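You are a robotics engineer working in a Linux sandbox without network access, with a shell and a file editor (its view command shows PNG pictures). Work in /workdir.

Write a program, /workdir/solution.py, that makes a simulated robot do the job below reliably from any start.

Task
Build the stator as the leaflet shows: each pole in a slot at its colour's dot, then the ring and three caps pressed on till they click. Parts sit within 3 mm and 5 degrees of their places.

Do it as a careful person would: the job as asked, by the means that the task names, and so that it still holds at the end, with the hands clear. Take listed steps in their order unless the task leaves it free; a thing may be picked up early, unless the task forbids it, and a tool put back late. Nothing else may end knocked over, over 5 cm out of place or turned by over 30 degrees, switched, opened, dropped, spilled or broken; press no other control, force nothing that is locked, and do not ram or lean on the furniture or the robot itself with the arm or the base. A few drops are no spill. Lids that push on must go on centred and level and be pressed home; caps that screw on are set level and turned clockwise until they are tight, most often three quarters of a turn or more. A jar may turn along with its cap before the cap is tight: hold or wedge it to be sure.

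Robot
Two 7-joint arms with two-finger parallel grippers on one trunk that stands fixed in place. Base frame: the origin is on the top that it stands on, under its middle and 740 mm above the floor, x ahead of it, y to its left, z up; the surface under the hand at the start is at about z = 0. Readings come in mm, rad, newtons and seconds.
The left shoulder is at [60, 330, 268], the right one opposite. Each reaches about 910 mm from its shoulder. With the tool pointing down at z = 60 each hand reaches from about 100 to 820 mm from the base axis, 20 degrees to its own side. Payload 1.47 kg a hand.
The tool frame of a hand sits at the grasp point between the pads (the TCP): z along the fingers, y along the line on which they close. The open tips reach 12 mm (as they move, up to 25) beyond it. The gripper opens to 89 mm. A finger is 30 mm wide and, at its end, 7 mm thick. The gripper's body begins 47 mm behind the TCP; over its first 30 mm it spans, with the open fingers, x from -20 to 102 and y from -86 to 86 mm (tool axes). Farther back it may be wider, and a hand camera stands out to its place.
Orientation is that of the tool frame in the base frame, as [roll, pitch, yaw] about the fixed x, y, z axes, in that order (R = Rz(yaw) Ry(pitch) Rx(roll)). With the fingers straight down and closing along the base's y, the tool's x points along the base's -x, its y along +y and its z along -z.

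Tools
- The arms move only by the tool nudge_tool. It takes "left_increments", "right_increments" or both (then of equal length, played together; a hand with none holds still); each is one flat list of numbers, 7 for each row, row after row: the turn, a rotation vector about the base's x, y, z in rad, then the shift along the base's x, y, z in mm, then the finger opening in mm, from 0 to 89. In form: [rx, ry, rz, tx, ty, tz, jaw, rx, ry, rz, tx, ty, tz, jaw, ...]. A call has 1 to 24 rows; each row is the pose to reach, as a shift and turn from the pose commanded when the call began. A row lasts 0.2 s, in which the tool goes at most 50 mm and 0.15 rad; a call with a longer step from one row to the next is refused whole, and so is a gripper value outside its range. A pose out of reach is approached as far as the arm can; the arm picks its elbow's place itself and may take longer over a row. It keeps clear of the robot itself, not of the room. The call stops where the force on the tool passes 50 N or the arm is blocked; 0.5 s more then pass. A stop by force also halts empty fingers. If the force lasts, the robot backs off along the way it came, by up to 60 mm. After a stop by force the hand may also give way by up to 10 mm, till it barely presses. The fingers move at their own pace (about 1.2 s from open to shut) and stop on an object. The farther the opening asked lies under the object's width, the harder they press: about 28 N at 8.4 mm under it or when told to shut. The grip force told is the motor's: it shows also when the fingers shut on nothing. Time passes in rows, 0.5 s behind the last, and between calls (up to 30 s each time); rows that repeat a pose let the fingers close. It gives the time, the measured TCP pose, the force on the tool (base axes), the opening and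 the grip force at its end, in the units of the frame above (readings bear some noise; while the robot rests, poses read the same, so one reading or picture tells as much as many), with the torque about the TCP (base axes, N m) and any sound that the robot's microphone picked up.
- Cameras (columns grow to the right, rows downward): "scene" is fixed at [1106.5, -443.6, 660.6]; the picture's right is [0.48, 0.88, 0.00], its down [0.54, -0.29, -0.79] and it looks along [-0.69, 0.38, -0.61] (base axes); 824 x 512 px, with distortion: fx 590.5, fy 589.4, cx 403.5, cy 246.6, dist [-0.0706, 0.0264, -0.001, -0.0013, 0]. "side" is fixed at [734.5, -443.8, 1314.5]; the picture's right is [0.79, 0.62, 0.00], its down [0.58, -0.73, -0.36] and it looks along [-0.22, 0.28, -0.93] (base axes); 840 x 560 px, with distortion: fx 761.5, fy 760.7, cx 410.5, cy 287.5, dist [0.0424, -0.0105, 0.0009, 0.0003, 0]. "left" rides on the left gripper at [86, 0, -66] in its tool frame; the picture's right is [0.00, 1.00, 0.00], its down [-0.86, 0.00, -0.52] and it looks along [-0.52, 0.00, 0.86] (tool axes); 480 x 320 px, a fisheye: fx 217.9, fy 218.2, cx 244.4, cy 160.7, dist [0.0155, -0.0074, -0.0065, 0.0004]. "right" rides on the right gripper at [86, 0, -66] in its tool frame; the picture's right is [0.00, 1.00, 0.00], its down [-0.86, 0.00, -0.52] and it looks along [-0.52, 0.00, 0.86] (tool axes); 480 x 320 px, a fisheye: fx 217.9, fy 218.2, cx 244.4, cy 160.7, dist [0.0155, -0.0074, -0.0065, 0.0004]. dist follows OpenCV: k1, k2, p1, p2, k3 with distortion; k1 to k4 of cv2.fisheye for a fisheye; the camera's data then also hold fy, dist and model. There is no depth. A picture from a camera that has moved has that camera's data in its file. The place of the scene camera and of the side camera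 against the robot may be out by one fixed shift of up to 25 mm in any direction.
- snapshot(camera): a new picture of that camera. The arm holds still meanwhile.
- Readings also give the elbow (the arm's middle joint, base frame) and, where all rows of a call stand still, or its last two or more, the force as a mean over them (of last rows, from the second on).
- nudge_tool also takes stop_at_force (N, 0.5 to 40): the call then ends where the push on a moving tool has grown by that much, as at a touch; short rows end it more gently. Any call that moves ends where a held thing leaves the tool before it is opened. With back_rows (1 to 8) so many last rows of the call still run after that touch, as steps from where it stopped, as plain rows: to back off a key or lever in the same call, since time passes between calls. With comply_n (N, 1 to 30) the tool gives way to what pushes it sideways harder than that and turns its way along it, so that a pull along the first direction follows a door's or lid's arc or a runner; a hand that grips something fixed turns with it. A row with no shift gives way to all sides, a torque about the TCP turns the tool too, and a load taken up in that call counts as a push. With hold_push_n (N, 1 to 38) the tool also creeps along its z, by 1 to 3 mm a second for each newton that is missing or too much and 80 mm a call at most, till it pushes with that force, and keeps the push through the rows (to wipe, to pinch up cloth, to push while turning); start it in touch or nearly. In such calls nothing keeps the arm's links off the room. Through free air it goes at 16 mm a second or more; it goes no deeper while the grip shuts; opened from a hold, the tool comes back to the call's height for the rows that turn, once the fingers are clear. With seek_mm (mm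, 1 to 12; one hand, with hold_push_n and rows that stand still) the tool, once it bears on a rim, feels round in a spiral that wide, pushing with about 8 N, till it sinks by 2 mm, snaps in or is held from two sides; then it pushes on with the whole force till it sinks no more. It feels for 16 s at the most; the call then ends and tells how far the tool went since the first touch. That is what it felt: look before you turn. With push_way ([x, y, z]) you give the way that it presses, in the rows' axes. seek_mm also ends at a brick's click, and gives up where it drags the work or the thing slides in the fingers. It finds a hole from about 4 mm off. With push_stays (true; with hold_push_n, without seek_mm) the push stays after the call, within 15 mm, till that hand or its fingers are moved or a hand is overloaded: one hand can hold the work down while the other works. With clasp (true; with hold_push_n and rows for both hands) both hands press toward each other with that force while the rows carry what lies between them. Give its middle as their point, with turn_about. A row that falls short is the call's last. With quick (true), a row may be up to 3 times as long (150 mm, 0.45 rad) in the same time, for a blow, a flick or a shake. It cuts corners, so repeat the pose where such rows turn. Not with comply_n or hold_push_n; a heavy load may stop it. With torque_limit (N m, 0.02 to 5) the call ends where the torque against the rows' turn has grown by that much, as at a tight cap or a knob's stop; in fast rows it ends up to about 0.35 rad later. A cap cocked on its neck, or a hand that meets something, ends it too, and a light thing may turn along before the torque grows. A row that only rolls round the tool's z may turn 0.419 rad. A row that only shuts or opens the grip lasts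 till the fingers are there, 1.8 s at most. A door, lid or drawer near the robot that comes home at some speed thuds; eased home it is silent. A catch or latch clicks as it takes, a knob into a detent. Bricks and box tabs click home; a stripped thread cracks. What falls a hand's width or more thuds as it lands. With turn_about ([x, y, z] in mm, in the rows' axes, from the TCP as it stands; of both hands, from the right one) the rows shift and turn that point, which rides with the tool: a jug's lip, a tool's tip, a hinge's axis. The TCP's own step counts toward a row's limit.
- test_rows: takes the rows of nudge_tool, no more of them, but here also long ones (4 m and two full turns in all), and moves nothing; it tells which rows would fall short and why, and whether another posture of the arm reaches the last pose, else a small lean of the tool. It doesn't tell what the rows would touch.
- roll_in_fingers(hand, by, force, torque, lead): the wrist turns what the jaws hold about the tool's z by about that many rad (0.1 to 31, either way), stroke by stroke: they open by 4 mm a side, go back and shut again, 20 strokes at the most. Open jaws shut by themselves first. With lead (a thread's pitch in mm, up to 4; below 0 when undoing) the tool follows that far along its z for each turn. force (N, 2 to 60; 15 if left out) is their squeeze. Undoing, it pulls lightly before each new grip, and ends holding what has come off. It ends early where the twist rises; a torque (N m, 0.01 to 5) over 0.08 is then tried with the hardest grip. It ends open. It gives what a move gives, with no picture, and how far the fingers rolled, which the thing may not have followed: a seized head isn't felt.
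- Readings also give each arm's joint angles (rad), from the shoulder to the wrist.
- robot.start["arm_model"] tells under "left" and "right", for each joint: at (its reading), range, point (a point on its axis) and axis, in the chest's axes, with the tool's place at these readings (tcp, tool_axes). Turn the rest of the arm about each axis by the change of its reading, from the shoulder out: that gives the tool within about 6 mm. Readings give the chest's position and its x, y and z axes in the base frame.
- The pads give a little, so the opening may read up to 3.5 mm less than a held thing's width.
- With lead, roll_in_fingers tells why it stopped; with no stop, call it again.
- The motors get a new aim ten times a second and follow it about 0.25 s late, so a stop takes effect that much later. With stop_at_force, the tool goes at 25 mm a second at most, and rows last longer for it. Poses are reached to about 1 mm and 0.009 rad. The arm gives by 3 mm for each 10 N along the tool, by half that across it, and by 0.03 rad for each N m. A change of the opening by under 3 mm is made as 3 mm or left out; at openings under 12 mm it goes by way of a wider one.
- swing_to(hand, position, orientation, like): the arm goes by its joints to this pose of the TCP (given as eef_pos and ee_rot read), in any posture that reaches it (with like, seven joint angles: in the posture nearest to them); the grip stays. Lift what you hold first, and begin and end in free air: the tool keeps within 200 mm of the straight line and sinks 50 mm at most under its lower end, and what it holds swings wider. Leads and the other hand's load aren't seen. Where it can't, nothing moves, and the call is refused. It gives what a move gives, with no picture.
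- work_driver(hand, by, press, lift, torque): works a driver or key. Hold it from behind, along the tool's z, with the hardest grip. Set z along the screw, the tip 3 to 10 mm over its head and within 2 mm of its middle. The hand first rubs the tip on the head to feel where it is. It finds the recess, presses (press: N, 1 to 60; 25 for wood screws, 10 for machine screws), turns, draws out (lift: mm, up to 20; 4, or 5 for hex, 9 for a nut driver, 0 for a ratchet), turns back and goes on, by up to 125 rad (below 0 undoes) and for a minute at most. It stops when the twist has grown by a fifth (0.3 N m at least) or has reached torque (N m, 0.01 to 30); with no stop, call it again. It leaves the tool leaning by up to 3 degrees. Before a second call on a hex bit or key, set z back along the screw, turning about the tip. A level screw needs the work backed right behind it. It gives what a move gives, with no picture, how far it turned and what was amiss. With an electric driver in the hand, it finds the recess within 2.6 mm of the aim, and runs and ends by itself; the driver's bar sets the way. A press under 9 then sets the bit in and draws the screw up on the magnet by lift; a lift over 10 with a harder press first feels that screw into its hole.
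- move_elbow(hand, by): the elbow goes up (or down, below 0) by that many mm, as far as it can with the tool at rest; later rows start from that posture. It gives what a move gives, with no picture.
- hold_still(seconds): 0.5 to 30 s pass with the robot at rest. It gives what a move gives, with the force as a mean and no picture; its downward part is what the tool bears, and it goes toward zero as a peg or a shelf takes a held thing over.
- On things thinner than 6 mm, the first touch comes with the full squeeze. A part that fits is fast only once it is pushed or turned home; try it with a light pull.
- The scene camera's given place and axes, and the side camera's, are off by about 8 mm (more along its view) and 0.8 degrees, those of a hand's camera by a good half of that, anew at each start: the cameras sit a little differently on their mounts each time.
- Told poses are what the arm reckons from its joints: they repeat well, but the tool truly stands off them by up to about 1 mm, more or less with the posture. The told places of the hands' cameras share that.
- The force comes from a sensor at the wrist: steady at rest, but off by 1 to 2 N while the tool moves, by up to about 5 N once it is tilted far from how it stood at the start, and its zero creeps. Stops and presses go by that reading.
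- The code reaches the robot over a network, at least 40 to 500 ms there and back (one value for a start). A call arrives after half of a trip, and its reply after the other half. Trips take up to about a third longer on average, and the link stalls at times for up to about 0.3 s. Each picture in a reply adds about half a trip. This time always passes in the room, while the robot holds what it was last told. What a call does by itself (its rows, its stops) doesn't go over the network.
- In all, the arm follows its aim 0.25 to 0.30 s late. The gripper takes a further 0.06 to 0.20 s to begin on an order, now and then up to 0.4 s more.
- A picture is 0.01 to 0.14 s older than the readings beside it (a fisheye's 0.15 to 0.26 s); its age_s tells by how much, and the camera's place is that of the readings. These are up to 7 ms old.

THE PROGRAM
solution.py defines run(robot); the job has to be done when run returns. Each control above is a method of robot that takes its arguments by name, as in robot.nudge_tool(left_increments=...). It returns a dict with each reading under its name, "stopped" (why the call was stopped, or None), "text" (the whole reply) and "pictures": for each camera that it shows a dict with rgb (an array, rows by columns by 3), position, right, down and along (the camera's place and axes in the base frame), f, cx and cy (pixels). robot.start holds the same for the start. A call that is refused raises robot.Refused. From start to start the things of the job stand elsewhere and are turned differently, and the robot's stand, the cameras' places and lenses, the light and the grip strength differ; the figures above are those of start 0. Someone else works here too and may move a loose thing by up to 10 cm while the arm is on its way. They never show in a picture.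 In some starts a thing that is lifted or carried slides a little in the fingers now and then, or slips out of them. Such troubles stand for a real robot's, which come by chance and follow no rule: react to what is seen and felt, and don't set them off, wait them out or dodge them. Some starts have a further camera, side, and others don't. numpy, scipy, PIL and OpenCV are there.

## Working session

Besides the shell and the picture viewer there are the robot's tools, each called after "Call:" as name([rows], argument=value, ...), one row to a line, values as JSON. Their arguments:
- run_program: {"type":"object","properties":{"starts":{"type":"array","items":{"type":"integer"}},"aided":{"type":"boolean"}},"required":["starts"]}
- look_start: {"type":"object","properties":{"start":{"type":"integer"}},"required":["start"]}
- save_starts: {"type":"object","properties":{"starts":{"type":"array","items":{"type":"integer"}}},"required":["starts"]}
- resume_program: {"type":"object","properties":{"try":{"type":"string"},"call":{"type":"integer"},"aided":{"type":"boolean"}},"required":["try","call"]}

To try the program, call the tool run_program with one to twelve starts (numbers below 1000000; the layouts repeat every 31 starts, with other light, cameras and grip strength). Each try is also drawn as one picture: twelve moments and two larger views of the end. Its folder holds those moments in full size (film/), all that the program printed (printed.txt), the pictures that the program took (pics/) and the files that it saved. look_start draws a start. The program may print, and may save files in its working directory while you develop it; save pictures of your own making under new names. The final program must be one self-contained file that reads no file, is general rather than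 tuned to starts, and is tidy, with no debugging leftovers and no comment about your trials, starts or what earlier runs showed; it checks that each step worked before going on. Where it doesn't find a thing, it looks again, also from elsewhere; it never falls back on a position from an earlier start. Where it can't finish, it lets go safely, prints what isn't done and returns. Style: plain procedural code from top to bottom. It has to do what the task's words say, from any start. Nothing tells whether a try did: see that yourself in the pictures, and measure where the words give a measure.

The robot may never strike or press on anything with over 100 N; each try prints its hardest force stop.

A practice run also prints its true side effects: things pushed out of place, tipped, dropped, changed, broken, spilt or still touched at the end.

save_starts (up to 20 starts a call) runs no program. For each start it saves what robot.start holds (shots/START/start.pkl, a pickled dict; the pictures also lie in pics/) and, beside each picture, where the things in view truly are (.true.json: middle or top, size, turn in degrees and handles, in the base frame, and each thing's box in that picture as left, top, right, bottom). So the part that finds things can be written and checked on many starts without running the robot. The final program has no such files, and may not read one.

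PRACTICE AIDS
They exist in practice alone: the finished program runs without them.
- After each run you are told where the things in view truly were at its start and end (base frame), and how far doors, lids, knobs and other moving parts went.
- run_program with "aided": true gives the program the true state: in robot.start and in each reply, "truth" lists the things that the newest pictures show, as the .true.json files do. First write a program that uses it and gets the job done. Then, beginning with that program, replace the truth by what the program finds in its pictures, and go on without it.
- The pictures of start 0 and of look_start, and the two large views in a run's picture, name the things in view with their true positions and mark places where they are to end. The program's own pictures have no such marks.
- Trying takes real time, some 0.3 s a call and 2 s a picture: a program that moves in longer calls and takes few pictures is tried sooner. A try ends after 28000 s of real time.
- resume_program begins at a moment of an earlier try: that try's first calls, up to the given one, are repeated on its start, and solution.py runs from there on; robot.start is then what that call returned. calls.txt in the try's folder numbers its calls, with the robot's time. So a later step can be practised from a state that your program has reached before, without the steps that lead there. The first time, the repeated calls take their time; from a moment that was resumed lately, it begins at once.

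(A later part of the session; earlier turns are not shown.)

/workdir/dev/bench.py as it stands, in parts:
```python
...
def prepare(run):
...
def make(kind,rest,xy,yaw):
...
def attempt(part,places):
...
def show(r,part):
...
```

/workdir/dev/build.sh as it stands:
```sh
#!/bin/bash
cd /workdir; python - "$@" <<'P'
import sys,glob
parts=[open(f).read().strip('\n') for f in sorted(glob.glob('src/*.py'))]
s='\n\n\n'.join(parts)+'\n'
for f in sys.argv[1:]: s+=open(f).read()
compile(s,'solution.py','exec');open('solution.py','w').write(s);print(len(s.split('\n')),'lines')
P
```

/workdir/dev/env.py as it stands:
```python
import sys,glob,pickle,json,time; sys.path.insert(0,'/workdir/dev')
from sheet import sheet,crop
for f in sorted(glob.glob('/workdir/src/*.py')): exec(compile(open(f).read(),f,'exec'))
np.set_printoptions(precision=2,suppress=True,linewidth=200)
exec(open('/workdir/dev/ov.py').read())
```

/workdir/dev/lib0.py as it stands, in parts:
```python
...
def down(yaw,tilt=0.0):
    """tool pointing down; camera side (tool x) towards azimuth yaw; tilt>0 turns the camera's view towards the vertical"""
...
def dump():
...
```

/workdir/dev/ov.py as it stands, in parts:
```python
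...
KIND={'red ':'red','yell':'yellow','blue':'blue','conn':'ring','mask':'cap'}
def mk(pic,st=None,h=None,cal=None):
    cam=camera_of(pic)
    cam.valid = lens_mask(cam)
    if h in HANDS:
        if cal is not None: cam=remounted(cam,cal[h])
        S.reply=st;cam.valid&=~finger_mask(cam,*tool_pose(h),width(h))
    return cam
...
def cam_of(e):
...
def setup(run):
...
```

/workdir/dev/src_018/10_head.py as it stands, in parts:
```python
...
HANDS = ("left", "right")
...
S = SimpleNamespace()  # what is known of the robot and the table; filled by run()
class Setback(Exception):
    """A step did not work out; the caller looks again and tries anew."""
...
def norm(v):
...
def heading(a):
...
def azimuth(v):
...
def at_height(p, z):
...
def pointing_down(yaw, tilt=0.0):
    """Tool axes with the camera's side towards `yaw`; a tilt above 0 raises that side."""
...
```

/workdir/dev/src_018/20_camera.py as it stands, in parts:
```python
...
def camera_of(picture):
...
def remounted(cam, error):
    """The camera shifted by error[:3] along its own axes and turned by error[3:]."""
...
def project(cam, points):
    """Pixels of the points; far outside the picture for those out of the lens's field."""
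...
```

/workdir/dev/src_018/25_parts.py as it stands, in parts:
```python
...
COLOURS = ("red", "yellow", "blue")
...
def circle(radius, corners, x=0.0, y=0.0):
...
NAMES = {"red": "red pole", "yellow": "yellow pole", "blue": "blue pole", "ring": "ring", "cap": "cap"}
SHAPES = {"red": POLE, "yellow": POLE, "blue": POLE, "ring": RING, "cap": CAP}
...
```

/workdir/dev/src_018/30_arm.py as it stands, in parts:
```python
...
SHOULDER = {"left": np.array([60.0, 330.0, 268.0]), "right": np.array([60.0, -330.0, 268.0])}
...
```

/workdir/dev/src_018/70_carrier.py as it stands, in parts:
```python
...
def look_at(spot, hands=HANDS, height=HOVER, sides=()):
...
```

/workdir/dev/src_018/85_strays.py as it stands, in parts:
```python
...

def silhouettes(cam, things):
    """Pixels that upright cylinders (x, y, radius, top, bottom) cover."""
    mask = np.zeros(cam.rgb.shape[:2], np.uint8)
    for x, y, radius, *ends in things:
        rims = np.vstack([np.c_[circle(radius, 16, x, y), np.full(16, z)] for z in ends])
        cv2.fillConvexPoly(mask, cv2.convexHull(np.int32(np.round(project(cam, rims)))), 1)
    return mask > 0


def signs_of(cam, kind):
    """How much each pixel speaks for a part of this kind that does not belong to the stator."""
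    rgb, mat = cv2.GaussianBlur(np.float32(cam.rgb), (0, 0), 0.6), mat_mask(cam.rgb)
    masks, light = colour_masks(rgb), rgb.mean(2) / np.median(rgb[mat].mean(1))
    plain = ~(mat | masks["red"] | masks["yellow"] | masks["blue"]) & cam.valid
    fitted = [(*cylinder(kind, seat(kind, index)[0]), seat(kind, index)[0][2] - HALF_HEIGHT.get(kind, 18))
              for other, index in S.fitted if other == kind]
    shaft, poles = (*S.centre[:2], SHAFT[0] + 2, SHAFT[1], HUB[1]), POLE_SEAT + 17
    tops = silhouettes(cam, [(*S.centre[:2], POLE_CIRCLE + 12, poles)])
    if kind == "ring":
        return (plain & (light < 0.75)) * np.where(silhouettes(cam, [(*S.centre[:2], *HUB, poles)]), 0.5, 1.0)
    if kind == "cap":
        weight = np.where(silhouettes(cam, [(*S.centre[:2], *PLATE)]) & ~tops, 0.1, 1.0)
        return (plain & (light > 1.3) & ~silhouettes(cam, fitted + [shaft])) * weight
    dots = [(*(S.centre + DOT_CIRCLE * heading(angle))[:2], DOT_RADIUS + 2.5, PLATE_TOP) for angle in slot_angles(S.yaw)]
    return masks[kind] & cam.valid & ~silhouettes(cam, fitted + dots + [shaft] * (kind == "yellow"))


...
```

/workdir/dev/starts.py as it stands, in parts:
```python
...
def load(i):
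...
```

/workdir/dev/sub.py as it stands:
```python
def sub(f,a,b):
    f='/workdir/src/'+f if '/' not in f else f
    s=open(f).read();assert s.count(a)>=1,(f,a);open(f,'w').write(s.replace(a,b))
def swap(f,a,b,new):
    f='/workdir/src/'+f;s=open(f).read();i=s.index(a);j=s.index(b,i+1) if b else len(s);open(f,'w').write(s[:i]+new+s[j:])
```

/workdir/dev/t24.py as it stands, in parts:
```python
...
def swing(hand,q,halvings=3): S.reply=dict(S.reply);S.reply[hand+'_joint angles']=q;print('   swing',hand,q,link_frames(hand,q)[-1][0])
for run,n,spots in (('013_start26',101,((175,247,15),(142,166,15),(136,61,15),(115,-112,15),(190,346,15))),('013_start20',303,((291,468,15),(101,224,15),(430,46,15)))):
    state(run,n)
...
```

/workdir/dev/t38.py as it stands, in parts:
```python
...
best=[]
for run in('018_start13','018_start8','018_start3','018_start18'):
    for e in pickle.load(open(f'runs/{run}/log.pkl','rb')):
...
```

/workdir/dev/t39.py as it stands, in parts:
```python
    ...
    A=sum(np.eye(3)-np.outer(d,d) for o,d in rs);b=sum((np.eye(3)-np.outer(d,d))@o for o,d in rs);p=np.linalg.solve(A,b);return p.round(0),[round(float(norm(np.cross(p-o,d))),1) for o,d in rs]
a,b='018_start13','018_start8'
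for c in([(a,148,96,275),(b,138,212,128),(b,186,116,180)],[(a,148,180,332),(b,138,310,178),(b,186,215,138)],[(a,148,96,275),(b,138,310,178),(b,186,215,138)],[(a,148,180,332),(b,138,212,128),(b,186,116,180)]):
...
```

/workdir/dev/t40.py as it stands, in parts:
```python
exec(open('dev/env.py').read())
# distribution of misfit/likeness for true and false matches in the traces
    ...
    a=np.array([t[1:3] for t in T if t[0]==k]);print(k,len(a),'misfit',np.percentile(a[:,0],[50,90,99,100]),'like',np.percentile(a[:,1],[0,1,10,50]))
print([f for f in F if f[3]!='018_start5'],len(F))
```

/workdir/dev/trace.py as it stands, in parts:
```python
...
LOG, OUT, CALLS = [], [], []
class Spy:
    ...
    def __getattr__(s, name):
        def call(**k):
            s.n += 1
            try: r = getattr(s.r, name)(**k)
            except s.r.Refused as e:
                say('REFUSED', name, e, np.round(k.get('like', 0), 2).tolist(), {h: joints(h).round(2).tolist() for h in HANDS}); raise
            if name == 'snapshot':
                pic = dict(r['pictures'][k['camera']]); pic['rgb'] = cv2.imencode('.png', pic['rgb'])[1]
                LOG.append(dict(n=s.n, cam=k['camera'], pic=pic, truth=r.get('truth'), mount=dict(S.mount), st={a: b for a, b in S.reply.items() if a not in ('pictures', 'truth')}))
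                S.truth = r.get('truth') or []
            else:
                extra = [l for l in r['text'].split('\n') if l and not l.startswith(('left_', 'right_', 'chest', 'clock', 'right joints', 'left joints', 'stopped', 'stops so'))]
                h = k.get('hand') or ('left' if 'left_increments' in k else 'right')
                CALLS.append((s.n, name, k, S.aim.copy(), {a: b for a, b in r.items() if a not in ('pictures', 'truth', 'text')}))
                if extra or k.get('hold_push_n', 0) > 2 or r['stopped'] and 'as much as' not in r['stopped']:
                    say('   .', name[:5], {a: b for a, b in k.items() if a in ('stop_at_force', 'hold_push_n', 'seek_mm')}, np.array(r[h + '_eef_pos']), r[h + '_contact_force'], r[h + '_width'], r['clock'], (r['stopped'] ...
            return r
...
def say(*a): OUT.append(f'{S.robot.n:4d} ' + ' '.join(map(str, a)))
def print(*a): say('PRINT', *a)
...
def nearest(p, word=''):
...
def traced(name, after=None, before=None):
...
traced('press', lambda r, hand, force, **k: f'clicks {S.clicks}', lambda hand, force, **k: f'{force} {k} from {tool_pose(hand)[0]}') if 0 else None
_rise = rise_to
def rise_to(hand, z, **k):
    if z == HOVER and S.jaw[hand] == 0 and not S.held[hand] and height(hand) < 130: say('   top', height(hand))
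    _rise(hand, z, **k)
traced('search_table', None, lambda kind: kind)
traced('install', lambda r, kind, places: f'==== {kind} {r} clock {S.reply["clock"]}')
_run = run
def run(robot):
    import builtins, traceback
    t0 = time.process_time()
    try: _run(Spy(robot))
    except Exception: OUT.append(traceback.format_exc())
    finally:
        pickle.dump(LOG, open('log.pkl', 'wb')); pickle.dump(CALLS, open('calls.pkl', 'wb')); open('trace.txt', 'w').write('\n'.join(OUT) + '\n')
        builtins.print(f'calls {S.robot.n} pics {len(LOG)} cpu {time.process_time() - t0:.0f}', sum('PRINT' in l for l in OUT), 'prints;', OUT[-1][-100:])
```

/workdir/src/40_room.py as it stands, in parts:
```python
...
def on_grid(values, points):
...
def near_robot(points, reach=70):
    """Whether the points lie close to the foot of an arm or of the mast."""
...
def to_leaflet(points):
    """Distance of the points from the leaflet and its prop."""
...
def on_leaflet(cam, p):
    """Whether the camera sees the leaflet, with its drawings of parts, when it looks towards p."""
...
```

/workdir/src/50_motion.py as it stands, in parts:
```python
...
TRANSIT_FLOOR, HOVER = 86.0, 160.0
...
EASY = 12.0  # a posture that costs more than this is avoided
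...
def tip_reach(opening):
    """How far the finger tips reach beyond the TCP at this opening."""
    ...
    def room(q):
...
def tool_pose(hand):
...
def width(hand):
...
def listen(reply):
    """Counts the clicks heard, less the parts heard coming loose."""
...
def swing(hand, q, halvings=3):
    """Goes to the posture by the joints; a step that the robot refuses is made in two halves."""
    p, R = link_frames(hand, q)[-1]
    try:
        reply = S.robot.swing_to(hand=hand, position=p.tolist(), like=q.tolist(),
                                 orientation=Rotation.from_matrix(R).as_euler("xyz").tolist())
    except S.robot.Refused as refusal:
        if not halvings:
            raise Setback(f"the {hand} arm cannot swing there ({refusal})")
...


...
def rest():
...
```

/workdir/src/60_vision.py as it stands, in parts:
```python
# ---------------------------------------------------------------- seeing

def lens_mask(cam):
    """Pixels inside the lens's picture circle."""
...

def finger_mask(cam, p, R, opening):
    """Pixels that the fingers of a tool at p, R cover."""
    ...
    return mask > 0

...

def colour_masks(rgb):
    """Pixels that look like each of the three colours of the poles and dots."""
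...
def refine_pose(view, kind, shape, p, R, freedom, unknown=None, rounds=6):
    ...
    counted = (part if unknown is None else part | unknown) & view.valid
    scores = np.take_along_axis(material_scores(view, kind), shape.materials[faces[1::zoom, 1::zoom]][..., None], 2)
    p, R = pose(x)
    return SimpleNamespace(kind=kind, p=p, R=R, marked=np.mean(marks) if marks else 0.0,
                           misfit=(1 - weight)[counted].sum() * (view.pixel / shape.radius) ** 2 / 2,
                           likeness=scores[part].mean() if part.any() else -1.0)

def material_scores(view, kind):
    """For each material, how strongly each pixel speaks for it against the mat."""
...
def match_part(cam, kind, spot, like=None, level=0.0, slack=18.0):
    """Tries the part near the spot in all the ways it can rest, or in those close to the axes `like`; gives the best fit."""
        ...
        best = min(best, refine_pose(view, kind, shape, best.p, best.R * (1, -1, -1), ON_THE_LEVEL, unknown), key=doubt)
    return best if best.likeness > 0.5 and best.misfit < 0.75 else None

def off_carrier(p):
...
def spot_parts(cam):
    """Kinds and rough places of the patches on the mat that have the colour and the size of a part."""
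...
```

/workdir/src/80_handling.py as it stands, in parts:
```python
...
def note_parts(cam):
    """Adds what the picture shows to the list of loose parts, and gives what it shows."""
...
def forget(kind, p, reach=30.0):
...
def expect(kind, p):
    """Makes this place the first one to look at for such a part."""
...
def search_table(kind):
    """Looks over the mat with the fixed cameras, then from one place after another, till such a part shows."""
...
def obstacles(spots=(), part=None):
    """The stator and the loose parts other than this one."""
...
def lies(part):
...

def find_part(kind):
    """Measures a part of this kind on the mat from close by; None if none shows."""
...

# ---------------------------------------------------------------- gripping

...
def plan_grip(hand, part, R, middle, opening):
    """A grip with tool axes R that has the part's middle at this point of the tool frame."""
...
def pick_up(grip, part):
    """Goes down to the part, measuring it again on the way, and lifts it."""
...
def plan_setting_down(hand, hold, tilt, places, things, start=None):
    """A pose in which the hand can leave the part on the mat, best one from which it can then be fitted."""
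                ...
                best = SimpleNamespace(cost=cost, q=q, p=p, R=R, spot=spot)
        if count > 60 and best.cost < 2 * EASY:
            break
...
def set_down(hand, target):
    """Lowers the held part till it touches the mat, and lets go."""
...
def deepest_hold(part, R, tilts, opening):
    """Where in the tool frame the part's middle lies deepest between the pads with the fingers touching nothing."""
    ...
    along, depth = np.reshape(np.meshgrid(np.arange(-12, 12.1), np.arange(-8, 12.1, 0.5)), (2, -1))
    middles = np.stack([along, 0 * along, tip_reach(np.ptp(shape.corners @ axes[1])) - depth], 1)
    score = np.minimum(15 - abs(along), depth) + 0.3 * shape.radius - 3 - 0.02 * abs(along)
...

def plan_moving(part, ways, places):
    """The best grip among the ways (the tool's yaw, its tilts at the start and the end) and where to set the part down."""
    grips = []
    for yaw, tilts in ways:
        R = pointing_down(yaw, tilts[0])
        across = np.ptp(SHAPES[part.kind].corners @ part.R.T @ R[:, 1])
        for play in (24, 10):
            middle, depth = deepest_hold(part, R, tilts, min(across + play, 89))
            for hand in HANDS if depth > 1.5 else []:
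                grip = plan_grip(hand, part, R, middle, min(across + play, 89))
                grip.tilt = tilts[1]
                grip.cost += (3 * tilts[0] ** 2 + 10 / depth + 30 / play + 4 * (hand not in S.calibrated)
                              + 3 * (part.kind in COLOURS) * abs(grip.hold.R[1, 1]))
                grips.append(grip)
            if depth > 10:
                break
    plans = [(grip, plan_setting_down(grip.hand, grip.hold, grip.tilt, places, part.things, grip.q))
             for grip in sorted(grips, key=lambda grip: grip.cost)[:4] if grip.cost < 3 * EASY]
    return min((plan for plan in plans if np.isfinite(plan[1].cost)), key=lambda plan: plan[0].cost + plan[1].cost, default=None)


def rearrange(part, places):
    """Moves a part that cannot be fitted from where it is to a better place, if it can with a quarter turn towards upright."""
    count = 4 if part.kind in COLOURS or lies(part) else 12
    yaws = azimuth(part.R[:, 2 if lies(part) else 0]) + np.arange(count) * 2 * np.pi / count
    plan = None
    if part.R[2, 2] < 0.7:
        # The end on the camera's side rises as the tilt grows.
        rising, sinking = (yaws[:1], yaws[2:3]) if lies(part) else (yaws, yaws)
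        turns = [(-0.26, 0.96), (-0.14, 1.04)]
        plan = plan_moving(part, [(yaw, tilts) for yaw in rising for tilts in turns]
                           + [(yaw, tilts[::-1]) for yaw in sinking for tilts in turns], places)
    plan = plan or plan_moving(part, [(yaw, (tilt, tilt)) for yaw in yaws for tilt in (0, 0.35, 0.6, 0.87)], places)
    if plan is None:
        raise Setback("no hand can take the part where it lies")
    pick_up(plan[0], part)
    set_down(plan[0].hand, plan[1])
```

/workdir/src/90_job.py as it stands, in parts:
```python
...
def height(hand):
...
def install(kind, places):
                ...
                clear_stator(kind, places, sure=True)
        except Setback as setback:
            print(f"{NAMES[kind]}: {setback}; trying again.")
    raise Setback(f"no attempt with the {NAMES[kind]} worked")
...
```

View /workdir/view/a.png

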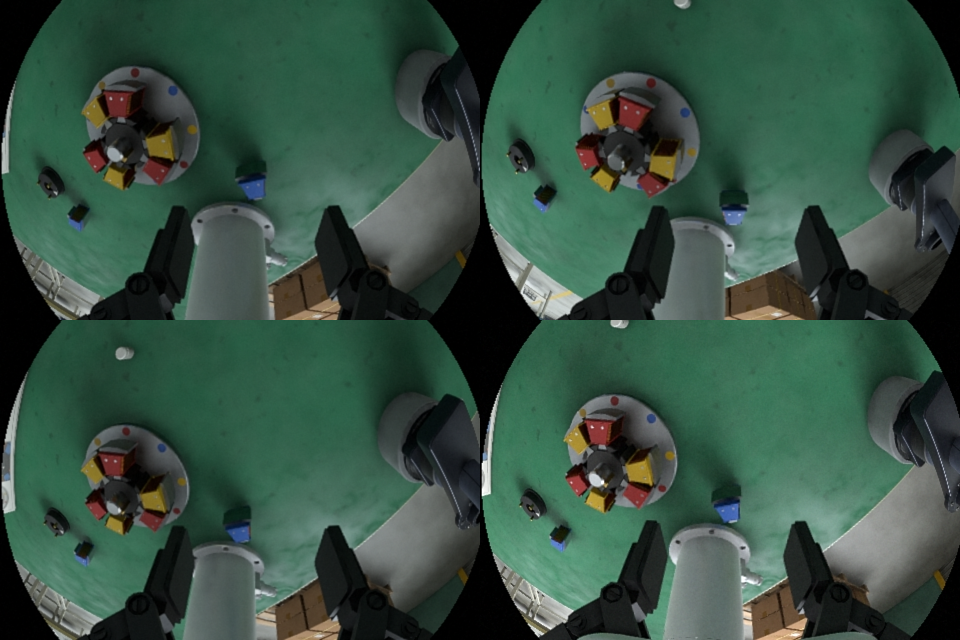

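```bash
cd /workdir; python - <<'E'
exec(open('dev/sub.py').read())
swap('85_strays.py','def silhouettes(','def signs_of(','')
swap('60_vision.py','def finger_mask(','def colour_masks(','''def covered_by(cam, bodies):
    """Pixels that small convex bodies, given by their corners, cover."""
    mask = np.zeros(cam.rgb.shape[:2], np.uint8)
    for corners in bodies:
        pixels = project(cam, corners)
        if (pixels[:, 0] > -1000).any():
            cv2.fillConvexPoly(mask, cv2.convexHull(np.int32(np.round(pixels[pixels[:, 0] > -1000]))), 1)
    return mask > 0


def silhouettes(cam, things):
    """Pixels that upright cylinders (x, y, radius, top, bottom) cover."""
    return covered_by(cam, [np.vstack([np.c_[circle(radius, 16, x, y), np.full(16, z)] for z in ends])
                            for x, y, radius, *ends in things])


def finger_mask(cam, p, R, opening):
    """Pixels that the fingers of a tool at p, R cover."""
    half, tip = opening / 2, tip_reach(opening)
    blocks = ((16, 0, 9, 42, -1), (16, 2, 15, 50, 10), (13, 3, 26, 75, 36), (13, 10, 60, 95, 60))
    return covered_by(cam, [p + np.array([(a, side * (half + b), tip - c) for a in (-x, x) for b in (inner, outer)
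                                          for c in (back, front)]) @ R.T
                            for x, inner, outer, back, front in blocks for side in (-1, 1)])


def foot_mask(cam):
    """Pixels that the feet of the mast and of the arms cover."""
    feet = [(x, y, radius, *ends) for x, y, _ in SHOULDER.values() for radius, *ends in ((66, 10, 0), (46, 60, 10))]
    return silhouettes(cam, feet + [(0, 0, 53, 36, 0)])


def take_picture(name):
    """A new picture; `valid` marks the pixels that show the room."""
    if not S.settled:
        rest()
    cam = camera_of(listen(S.robot.snapshot(camera=name))["pictures"][name])
    cam.valid = lens_mask(cam)
    if name in HANDS:
        cam = remounted(cam, S.mount[name])
        cam.valid &= ~finger_mask(cam, *tool_pose(name), width(name)) & ~foot_mask(cam)
    return cam


''')
sub('dev/ov.py','cam.valid&=~finger_mask(cam,*tool_pose(h),width(h))','cam.valid&=~finger_mask(cam,*tool_pose(h),width(h))&~foot_mask(cam)')
swap('80_handling.py','def find_part(','# ----------------------------------------------------------------'+' gripping','''def sight_part(kind, place, sides=()):
    """Looks at the place from close by and measures the nearest part of this kind; None if none shows."""
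    forget(kind, place, 1.0)
    cam = look_at(place, sides=sides)
    spots = note_parts(cam)
    near = [spot.p for spot in spots if spot.kind == kind and norm(spot.p - place) < 130]
    for p in sorted(near, key=lambda p: norm(p - place)) or [place]:
        part = match_part(cam, kind, p) if off_carrier(p) else None
        if part and off_carrier(part.p) and not on_leaflet(cam, part.p):
            expect(kind, part.p)
            part.things = obstacles(spots, part)
            return part
        forget(kind, p)
    return None


def find_part(kind):
    """A measured part of this kind on the mat, or None."""
    for _ in range(12):
        if all(spot.kind != kind for spot in S.loose):
            search_table(kind)
        hint = max((spot for spot in S.loose if spot.kind == kind), key=lambda spot: spot.trust, default=None)
        if hint is None:
            break
        part = sight_part(kind, hint.p)
        if part and lies(part):  # which end is which shows only from one of them
            axis = azimuth(part.R[:, 2])
            return sight_part(kind, part.p, (axis, axis + np.pi)) or part
        if part and part.misfit > 0.4:
            return min(part, sight_part(kind, part.p) or part, key=doubt)
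        if part:
            return part
    return None


''')
sub('80_handling.py','''tip_reach(np.ptp(shape.corners @ axes[1])) - depth], 1)''','''tip_reach(0.85 * np.ptp(shape.corners @ axes[1])) - depth], 1)''')
swap('80_handling.py','def plan_moving(',None,'''def plan_moving(part, ways, places):
    """The best grip among the ways (the tool's yaw, its tilts at the start and the end) and where to set the part down."""
    grips, best = [], None
    for yaw, tilts in ways:
        R = pointing_down(yaw, tilts[0])
        across = np.ptp(SHAPES[part.kind].corners @ part.R.T @ R[:, 1])
        askew = abs(np.sin(2 * (yaw - ways[0][0]))) * (part.kind in COLOURS or lies(part))
        for play in (24, 10):
            middle, depth = deepest_hold(part, R, tilts, min(across + play, 89))
            for hand in HANDS if depth > 1.5 else []:
                grip = plan_grip(hand, part, R, middle, min(across + play, 89))
                grip.tilt = tilts[1]
                grip.cost += (3 * tilts[0] ** 2 + 10 / depth + 30 / play + 4 * (hand not in S.calibrated) + 6 * askew
                              + 3 * (part.kind in COLOURS) * abs(grip.hold.R[1, 1]))
                grips.append(grip)
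            if depth > 10 and min(grip.cost for grip in grips[-2:]) < EASY:
                break
    for grip in sorted(grips, key=lambda grip: grip.cost)[:4]:
        if grip.cost < 3 * EASY and (best is None or grip.cost + 1.5 * EASY < best[0]):
            target = plan_setting_down(grip.hand, grip.hold, grip.tilt, places, part.things, grip.q)
            if grip.cost + target.cost < (best[0] if best else np.inf):
                best = (grip.cost + target.cost, grip, target)
    return best and best[1:]


def rearrange(part, places):
    """Moves a part that cannot be fitted from where it is to a better place, if it can with a quarter turn towards upright."""
    yaws = azimuth(part.R[:, 2 if lies(part) else 0]) + np.arange(12) * np.pi / 6
    plan = None
    if part.R[2, 2] < 0.7:
        # The end on the camera's side rises as the tilt grows.
        rising, sinking = (yaws[:1], yaws[6:7]) if lies(part) else [yaws[::3 if part.kind in COLOURS else 1]] * 2
        turns = [(-0.26, 0.96), (-0.14, 1.04)]
        plan = plan_moving(part, [(yaw, tilts) for yaw in rising for tilts in turns]
                           + [(yaw, tilts[::-1]) for yaw in sinking for tilts in turns], places)
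    plan = plan or plan_moving(part, [(yaw, (tilt, tilt)) for yaw in yaws for tilt in (0, 0.35, 0.6, 0.87, -0.3)], places)
    if plan is None:
        forget(part.kind, part.p)
        raise Setback("no hand can take the part where it lies")
    pick_up(plan[0], part)
    set_down(plan[0].hand, plan[1])
''')
sub('80_handling.py','if count > 60 and best.cost < 2 * EASY:','if count > 30 and best.cost < EASY * (1 + count / 100):')
E
cat > dev/t41.py <<'E'
exec(open('dev/bench.py').read())
L=pickle.load(open('runs/018_start20/log.pkl','rb'));setup('018_start20');S.centre=np.array([999,999,0.]);ims=[]
for e in L:
    if e['n'] in(328,332,336,340,344,349,353,360,365):
        cam=cam_of(e);sp=[s.p for s in spot_parts(cam) if s.kind=='blue' and norm(s.p-(101,224,19))<60]
        f=sp and match_part(cam,'blue',sp[0]);print(e['n'],sp,f and (f.p,f.R[2],round(f.misfit,2),round(f.likeness,2)))
        if e['n'] in (328,344): ims.append(np.where(cam.valid[...,None],cam.rgb,cam.rgb//2+np.uint8([100,0,0])))
cv2.imwrite('view/a.png',np.hstack(ims)[...,::-1])
E
python dev/t41.py
```

```text
328 [array([ 99.72, 227.66,  24.  ])] (array([101.11, 224.48,  19.  ]), array([0., 0., 1.]), np.float64(0.14), np.float32(0.6))
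332 [array([ 97.59, 225.33,  24.  ])] (array([100.48, 224.44,  19.  ]), array([0., 0., 1.]), np.float64(0.19), np.float32(0.52))
336 [array([ 96.17, 227.26,  24.  ])] (array([ 99.93, 224.79,  18.  ]), array([ 0., -0.,  1.]), np.float64(0.17), np.float32(0.66))
340 [array([ 98.32, 225.69,  24.  ])] (array([101.07, 224.6 ,  19.  ]), array([0., 0., 1.]), np.float64(0.15), np.float32(0.53))
344 [array([100.3 , 229.69,  24.  ])] (array([ 86.44, 249.63,  18.4 ]), array([-1.,  0.,  0.]), np.float64(0.24), np.float32(0.56))
349 [array([101.46, 230.24,  24.  ])] (array([101.06, 224.71,  19.  ]), array([0., 0., 1.]), np.float64(0.1), np.float32(0.59))
353 [array([101.47, 230.38,  24.  ])] (array([101.62, 224.48,  19.  ]), array([0., 0., 1.]), np.float64(0.1), np.float32(0.63))
360 [array([ 99.67, 227.78,  24.  ])] (array([100.84, 224.26,  19.  ]), array([0., 0., 1.]), np.float64(0.15), np.float32(0.58))
365 [array([ 96.31, 224.03,  24.  ])] None
```

View /workdir/view/a.png

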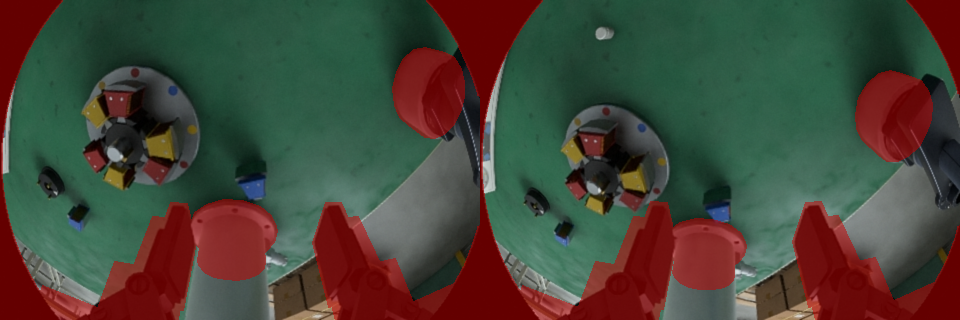

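```bash
cd /workdir; python - <<'E'
exec(open('dev/sub.py').read())
f='60_vision.py'
sub(f,'''    scores = np.take_along_axis(material_scores(view, kind), shape.materials[faces[1::zoom, 1::zoom]][..., None], 2)
''','''    materials = shape.materials[faces[1::zoom, 1::zoom]]
    scores = np.take_along_axis(material_scores(view, kind), materials[..., None], 2)
    main = (materials == shape.materials[1]) & view.valid
''')
sub(f,'''                           likeness=scores[part].mean() if part.any() else -1.0)''','''                           likeness=scores[part].sum() / max(part.sum(), 1), coloured=scores[main].sum() / max(main.sum(), 1))''')
sub(f,'return best if best.likeness > 0.5 and best.misfit < 0.75 else None','return best if best.likeness > 0.35 and best.coloured > 0.5 and best.misfit < 0.75 else None')
E
cat > dev/t42.py <<'E'
exec(open('dev/env.py').read())
src=open('src/60_vision.py').read().replace('return best if best.likeness > 0.35 and best.coloured > 0.5 and best.misfit < 0.75 else None','return best');exec(src)
from multiprocessing import Pool
def job(run):
    L=setup(run);rng=np.random.default_rng(1);out=[];t0=time.process_time()
    for e in rng.permutation(L[20:]):
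        if e['cam'] not in HANDS or not e['truth'] or time.process_time()-t0>50: continue
        o=np.array(e['pic']['position']);ts=[t for t in e['truth'] if t['name'][:4] in KIND and t['centre'][2]<20 and norm(np.array(t['centre'])-o)<260 and (np.array(t['centre'])-o)@e['pic']['along']/norm(np.array(t['centre'])-o)>0.85]
        if not ts: continue
        t=ts[0];cam=cam_of(e);k=KIND[t['name'][:4]];p=np.array(t['centre'],float)
        for kk in(k,rng.choice([x for x in NAMES if x!=k])):
            f=match_part(cam,kk,p)
            if f: out.append((k,str(kk),f.likeness,f.coloured,f.misfit,norm(f.p-p),run,e['n']))
    return out
with Pool(2) as P: R=sum(P.map(job,['018_start20','018_start13','018_start5','018_start24','018_start1','018_start18','013_start2','018_start22']),[])
for k in NAMES:
    a=np.array([r[2:6] for r in R if r[0]==r[1]==k]);print(k,len(a),'like',a[:,0].min().round(2),'col',np.sort(a[:,1])[:4],'mis',a[:,2].max().round(2),'err',a[:,3].max().round(1))
print([(r[0],r[1],round(float(r[2]),2),round(float(r[3]),2),round(float(r[4]),2),round(float(r[5]))) for r in R if r[0]!=r[1] and r[2]>0.35 and r[3]>0.3 and r[4]<0.75],sum(r[0]!=r[1] for r in R))
E
python dev/t42.py
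```

```text
red 18 like 0.91 col [1.16 1.24 1.32 1.34] mis 0.37 err 2.5
yellow 17 like 0.02 col [0.   1.4  1.41 1.43] mis 0.24 err 30.5
blue 15 like 0.1 col [0.67 1.19 1.3  1.32] mis 0.28 err 3.5
ring 4 like 0.84 col [0.77 0.82 0.86 0.86] mis 0.13 err 1.8
cap 6 like 1.23 col [1.23 1.4  1.44 1.47] mis 0.38 err 0.8
[('red', 'cap', 0.4, 0.36, 0.66, 19), ('yellow', 'cap', 0.73, 0.73, 0.63, 21), ('yellow', 'cap', 0.66, 0.65, 0.52, 19), ('blue', 'cap', 0.5, 0.5, 0.49, 15), ('blue', 'cap', 0.47, 0.45, 0.66, 18), ('yellow', 'cap', 0.54, 0.51, 0.67, 21), ('blue', 'cap', 0.83, 0.83, 0.73, 25), ('blue', 'cap', 0.78, 0.79, 0.55, 23), ('yellow', 'cap', 0.69, 0.7, 0.39, 18), ('yellow', 'cap', 0.76, 0.78, 0.51, 21), ('yellow', 'cap', 0.68, 0.68, 0.32, 20)] 52
```

```bash
cd /workdir; cat > dev/t43.py <<'E'
exec(open('dev/bench.py').read())
from multiprocessing import Pool
def job(a):
    run,seed=a;prepare(run);rng=np.random.default_rng(seed);out=[];t0=time.process_time()
    while time.process_time()-t0<float(sys.argv[1]):
        zone=rng.choice(['mast','col','wall','leaf','far','carrier'])
        a=rng.uniform(-np.pi,np.pi)
        if zone=='mast': xy=rng.uniform(76,120)*heading(a)
        elif zone=='col': xy=at_height(SHOULDER[rng.choice(HANDS)],0)+rng.uniform(88,130)*heading(a)
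        elif zone=='wall': xy=rng.uniform(0,800)*np.array([1,0,0])+rng.uniform(-800,800)*np.array([0,1,0]);xy=xy+S.wall[0]*(S.wall[1]-xy@S.wall[0]-rng.uniform(25,90))
        elif zone=='leaf': xy=S.leaflet[0]+S.leaflet[1]@(-rng.uniform(20,60),rng.uniform(-230,230),0)
        elif zone=='carrier': xy=S.centre+rng.uniform(95,110)*heading(a)
        else: xy=at_height(SHOULDER[rng.choice(HANDS)],0)+rng.uniform(700,880)*heading(a/2)
        if on_grid(S.mat_depth,xy)<15 and not near_robot(xy,130) or on_grid(S.to_mat,xy)>30 or to_leaflet(at_height(xy,15))<15 or min(norm((xy-s)[:2]) for s in SHOULDER.values())>880 or norm(xy-S.centre)<95 or norm(xy-S.centre)>650: continue
        kind,rest=[('red',0),('red',0),('red',2),('red',4),('red',1),('cap',0),('cap',2),('ring',0),('ring',1)][rng.integers(9)]
        part=make(kind,rest,xy,rng.uniform(-3.14,3.14));r=attempt(part,[0,3,6] if kind=='red' else [0])
        out.append((zone,r[0],r[2],f'{run[-7:]} {zone} {kind}{rest} {xy[:2].round(0)} '+show(r,part)+f' wall {S.wall[1]-xy@S.wall[0]:.0f} leaf {to_leaflet(at_height(xy,15)):.0f} sh {min(norm((xy-s)[:2]) for s in SHOULDER.values()):.0f} bins {on_grid(S.to_bins,xy):.0f}'))
    return out
with Pool(2) as P: R=sum(P.map(job,[(r,i) for i,r in enumerate(['018_start20','018_start13','018_start5','018_start8','018_start1','018_start18','013_start2','018_start3'])]),[])
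for z in('mast','col','wall','leaf','far','carrier'):
    r=[x for x in R if x[0]==z];print(z,len(r),{k:sum(x[1]==k for x in r) for k in('fit','move','NONE')},'cpu',np.percentile([x[2] for x in r] or [0],[50,100]))
print('\n'.join(x[3] for x in R if x[1]=='NONE'))
E
time python dev/t43.py 100
```

```text
mast 61 {'fit': 5, 'move': 46, 'NONE': 10} cpu [ 5.22 11.95]
col 47 {'fit': 0, 'move': 39, 'NONE': 8} cpu [3.94 9.52]
wall 19 {'fit': 0, 'move': 8, 'NONE': 11} cpu [3.17 5.29]
leaf 68 {'fit': 26, 'move': 41, 'NONE': 1} cpu [1.34 6.38]
far 16 {'fit': 5, 'move': 8, 'NONE': 3} cpu [1.26 6.26]
carrier 69 {'fit': 29, 'move': 38, 'NONE': 2} cpu [1.18 7.04]
start20 wall red0 [716. 237.] NONE 2.2s wall 65 leaf 38 sh 663 bins 347
start20 wall ring1 [712. 242.] NONE 4.2s wall 70 leaf 33 sh 657 bins 351
start20 carrier ring1 [152. 274.] NONE 7.0s wall 629 leaf 296 sh 107 bins 582
start20 mast ring1 [-80.  22.] NONE 8.4s wall 863 leaf 493 sh 338 bins 679
start20 carrier red4 [157. 301.] NONE 3.9s wall 624 leaf 294 sh 102 bins 595
start20 leaf red0 [493. 450.] NONE 2.8s wall 286 leaf 25 sh 450 bins 585
start20 wall ring0 [744. 560.] NONE 1.8s wall 34 leaf 51 sh 722 bins 678
start20 wall cap2 [744. 132.] NONE 1.9s wall 38 leaf 82 sh 713 bins 248
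start13 wall red1 [108. 426.] NONE 4.1s wall 45 leaf 127 sh 107 bins 703
start13 col red1 [-31. 347.] NONE 4.8s wall 128 leaf 242 sh 93 bins 850
start13 far red0 [869. 226.] NONE 1.2s wall 225 leaf 226 sh 815 bins 50
start13 col red2 [ 147. -346.] NONE 4.0s wall 816 leaf 566 sh 88 bins 936
start13 col cap2 [153. 356.] NONE 3.5s wall 114 leaf 65 sh 96 bins 663
start13 mast red4 [-79.  31.] NONE 5.0s wall 445 leaf 363 sh 330 bins 962
start13 wall cap0 [786. 396.] NONE 1.8s wall 58 leaf 113 sh 729 bins 25
_start5 far cap0 [112. 384.] NONE 3.4s wall 722 leaf 396 sh 75 bins 695
_start8 col red2 [  89. -247.] NONE 4.3s wall 716 leaf 484 sh 88 bins 947
_start8 col red2 [ 47. 418.] NONE 3.2s wall 54 leaf 210 sh 89 bins 841
_start8 wall red0 [120. 403.] NONE 3.2s wall 66 leaf 136 sh 95 bins 763
_start8 wall cap0 [112. 411.] NONE 3.3s wall 58 leaf 146 sh 96 bins 774
_start8 wall ring0 [146. 427.] NONE 3.2s wall 41 leaf 115 sh 130 bins 742
_start8 col red0 [118. 421.] NONE 3.0s wall 48 leaf 141 sh 108 bins 766
_start8 mast cap2 [-111.   -9.] NONE 5.3s wall 487 leaf 420 sh 364 bins 1039
_start1 mast ring0 [-92.   9.] NONE 5.2s wall 479 leaf 486 sh 355 bins 1232
_start1 mast red2 [-88.  42.] NONE 5.0s wall 447 leaf 472 sh 324 bins 1226
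_start1 far red1 [334. 389.] NONE 4.3s wall 96 leaf 47 sh 280 bins 737
_start1 wall red4 [304. 456.] NONE 3.2s wall 29 leaf 90 sh 274 bins 780
start18 col red4 [ 127. -390.] NONE 3.8s wall 811 leaf 468 sh 90 bins 881
start18 mast red4 [-98.  -1.] NONE 4.8s wall 698 leaf 514 sh 365 bins 1170
_start2 wall red1 [780. 166.] NONE 2.0s wall 41 leaf 20 sh 739 bins 215
_start3 mast red2 [-53.  54.] NONE 4.5s wall 831 leaf 532 sh 298 bins 660
_start3 col red0 [ 32. 237.] NONE 3.9s wall 744 leaf 442 sh 97 bins 650
_start3 mast red0 [-87. -36.] NONE 4.6s wall 865 leaf 570 sh 329 bins 673
_start3 mast red0 [-99. -25.] NONE 4.8s wall 877 leaf 579 sh 344 bins 690
_start3 mast cap0 [-89. -12.] NONE 5.5s wall 867 leaf 569 sh 351 bins 683
real	7m25.993s
user	14m2.078s
sys	0m12.031s
```

```bash
cd /workdir; python - <<'E'
exec(open('dev/sub.py').read())
sub('90_job.py','''        except Setback as setback:
            print(f"{NAMES[kind]}: {setback}; trying again.")''','''        except (Setback, S.robot.Refused, ValueError, cv2.error) as setback:
            print(f"{NAMES[kind]}: {setback}; trying again.")''')
f='dev/trace.py'
sub(f,"say('REFUSED',","s.n -= 1; say('REFUSED',")
sub(f,"traced('install', lambda r, kind, places: f'==== {kind} {r} clock {S.reply[\"clock\"]}')","""traced('install', lambda r, kind, places: f'==== {kind} {r} clock {S.reply["clock"]} cpu {time.process_time():.0f}')
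traced('ring_turn', lambda r, cam: f'{np.degrees(r):.1f} ' + nearest(S.centre, 'ring'))
STATES = {}
_install = install
def install(kind, places):
    STATES[S.robot.n] = pickle.dumps(({a: b for a, b in vars(S).items() if a not in ('robot', 'reply')}, kind, places))
    return _install(kind, places)""")
sub(f,"pickle.dump(LOG,","pickle.dump(STATES, open('states.pkl', 'wb')); pickle.dump(LOG,")
sub(f,"""_rise = rise_to
def rise_to(hand, z, **k):
    if z == HOVER and S.jaw[hand] == 0 and not S.held[hand] and height(hand) < 130: say('   top', height(hand))
    _rise(hand, z, **k)
""","")
E
dev/build.sh dev/trace.py
```

```text
1752 lines
```

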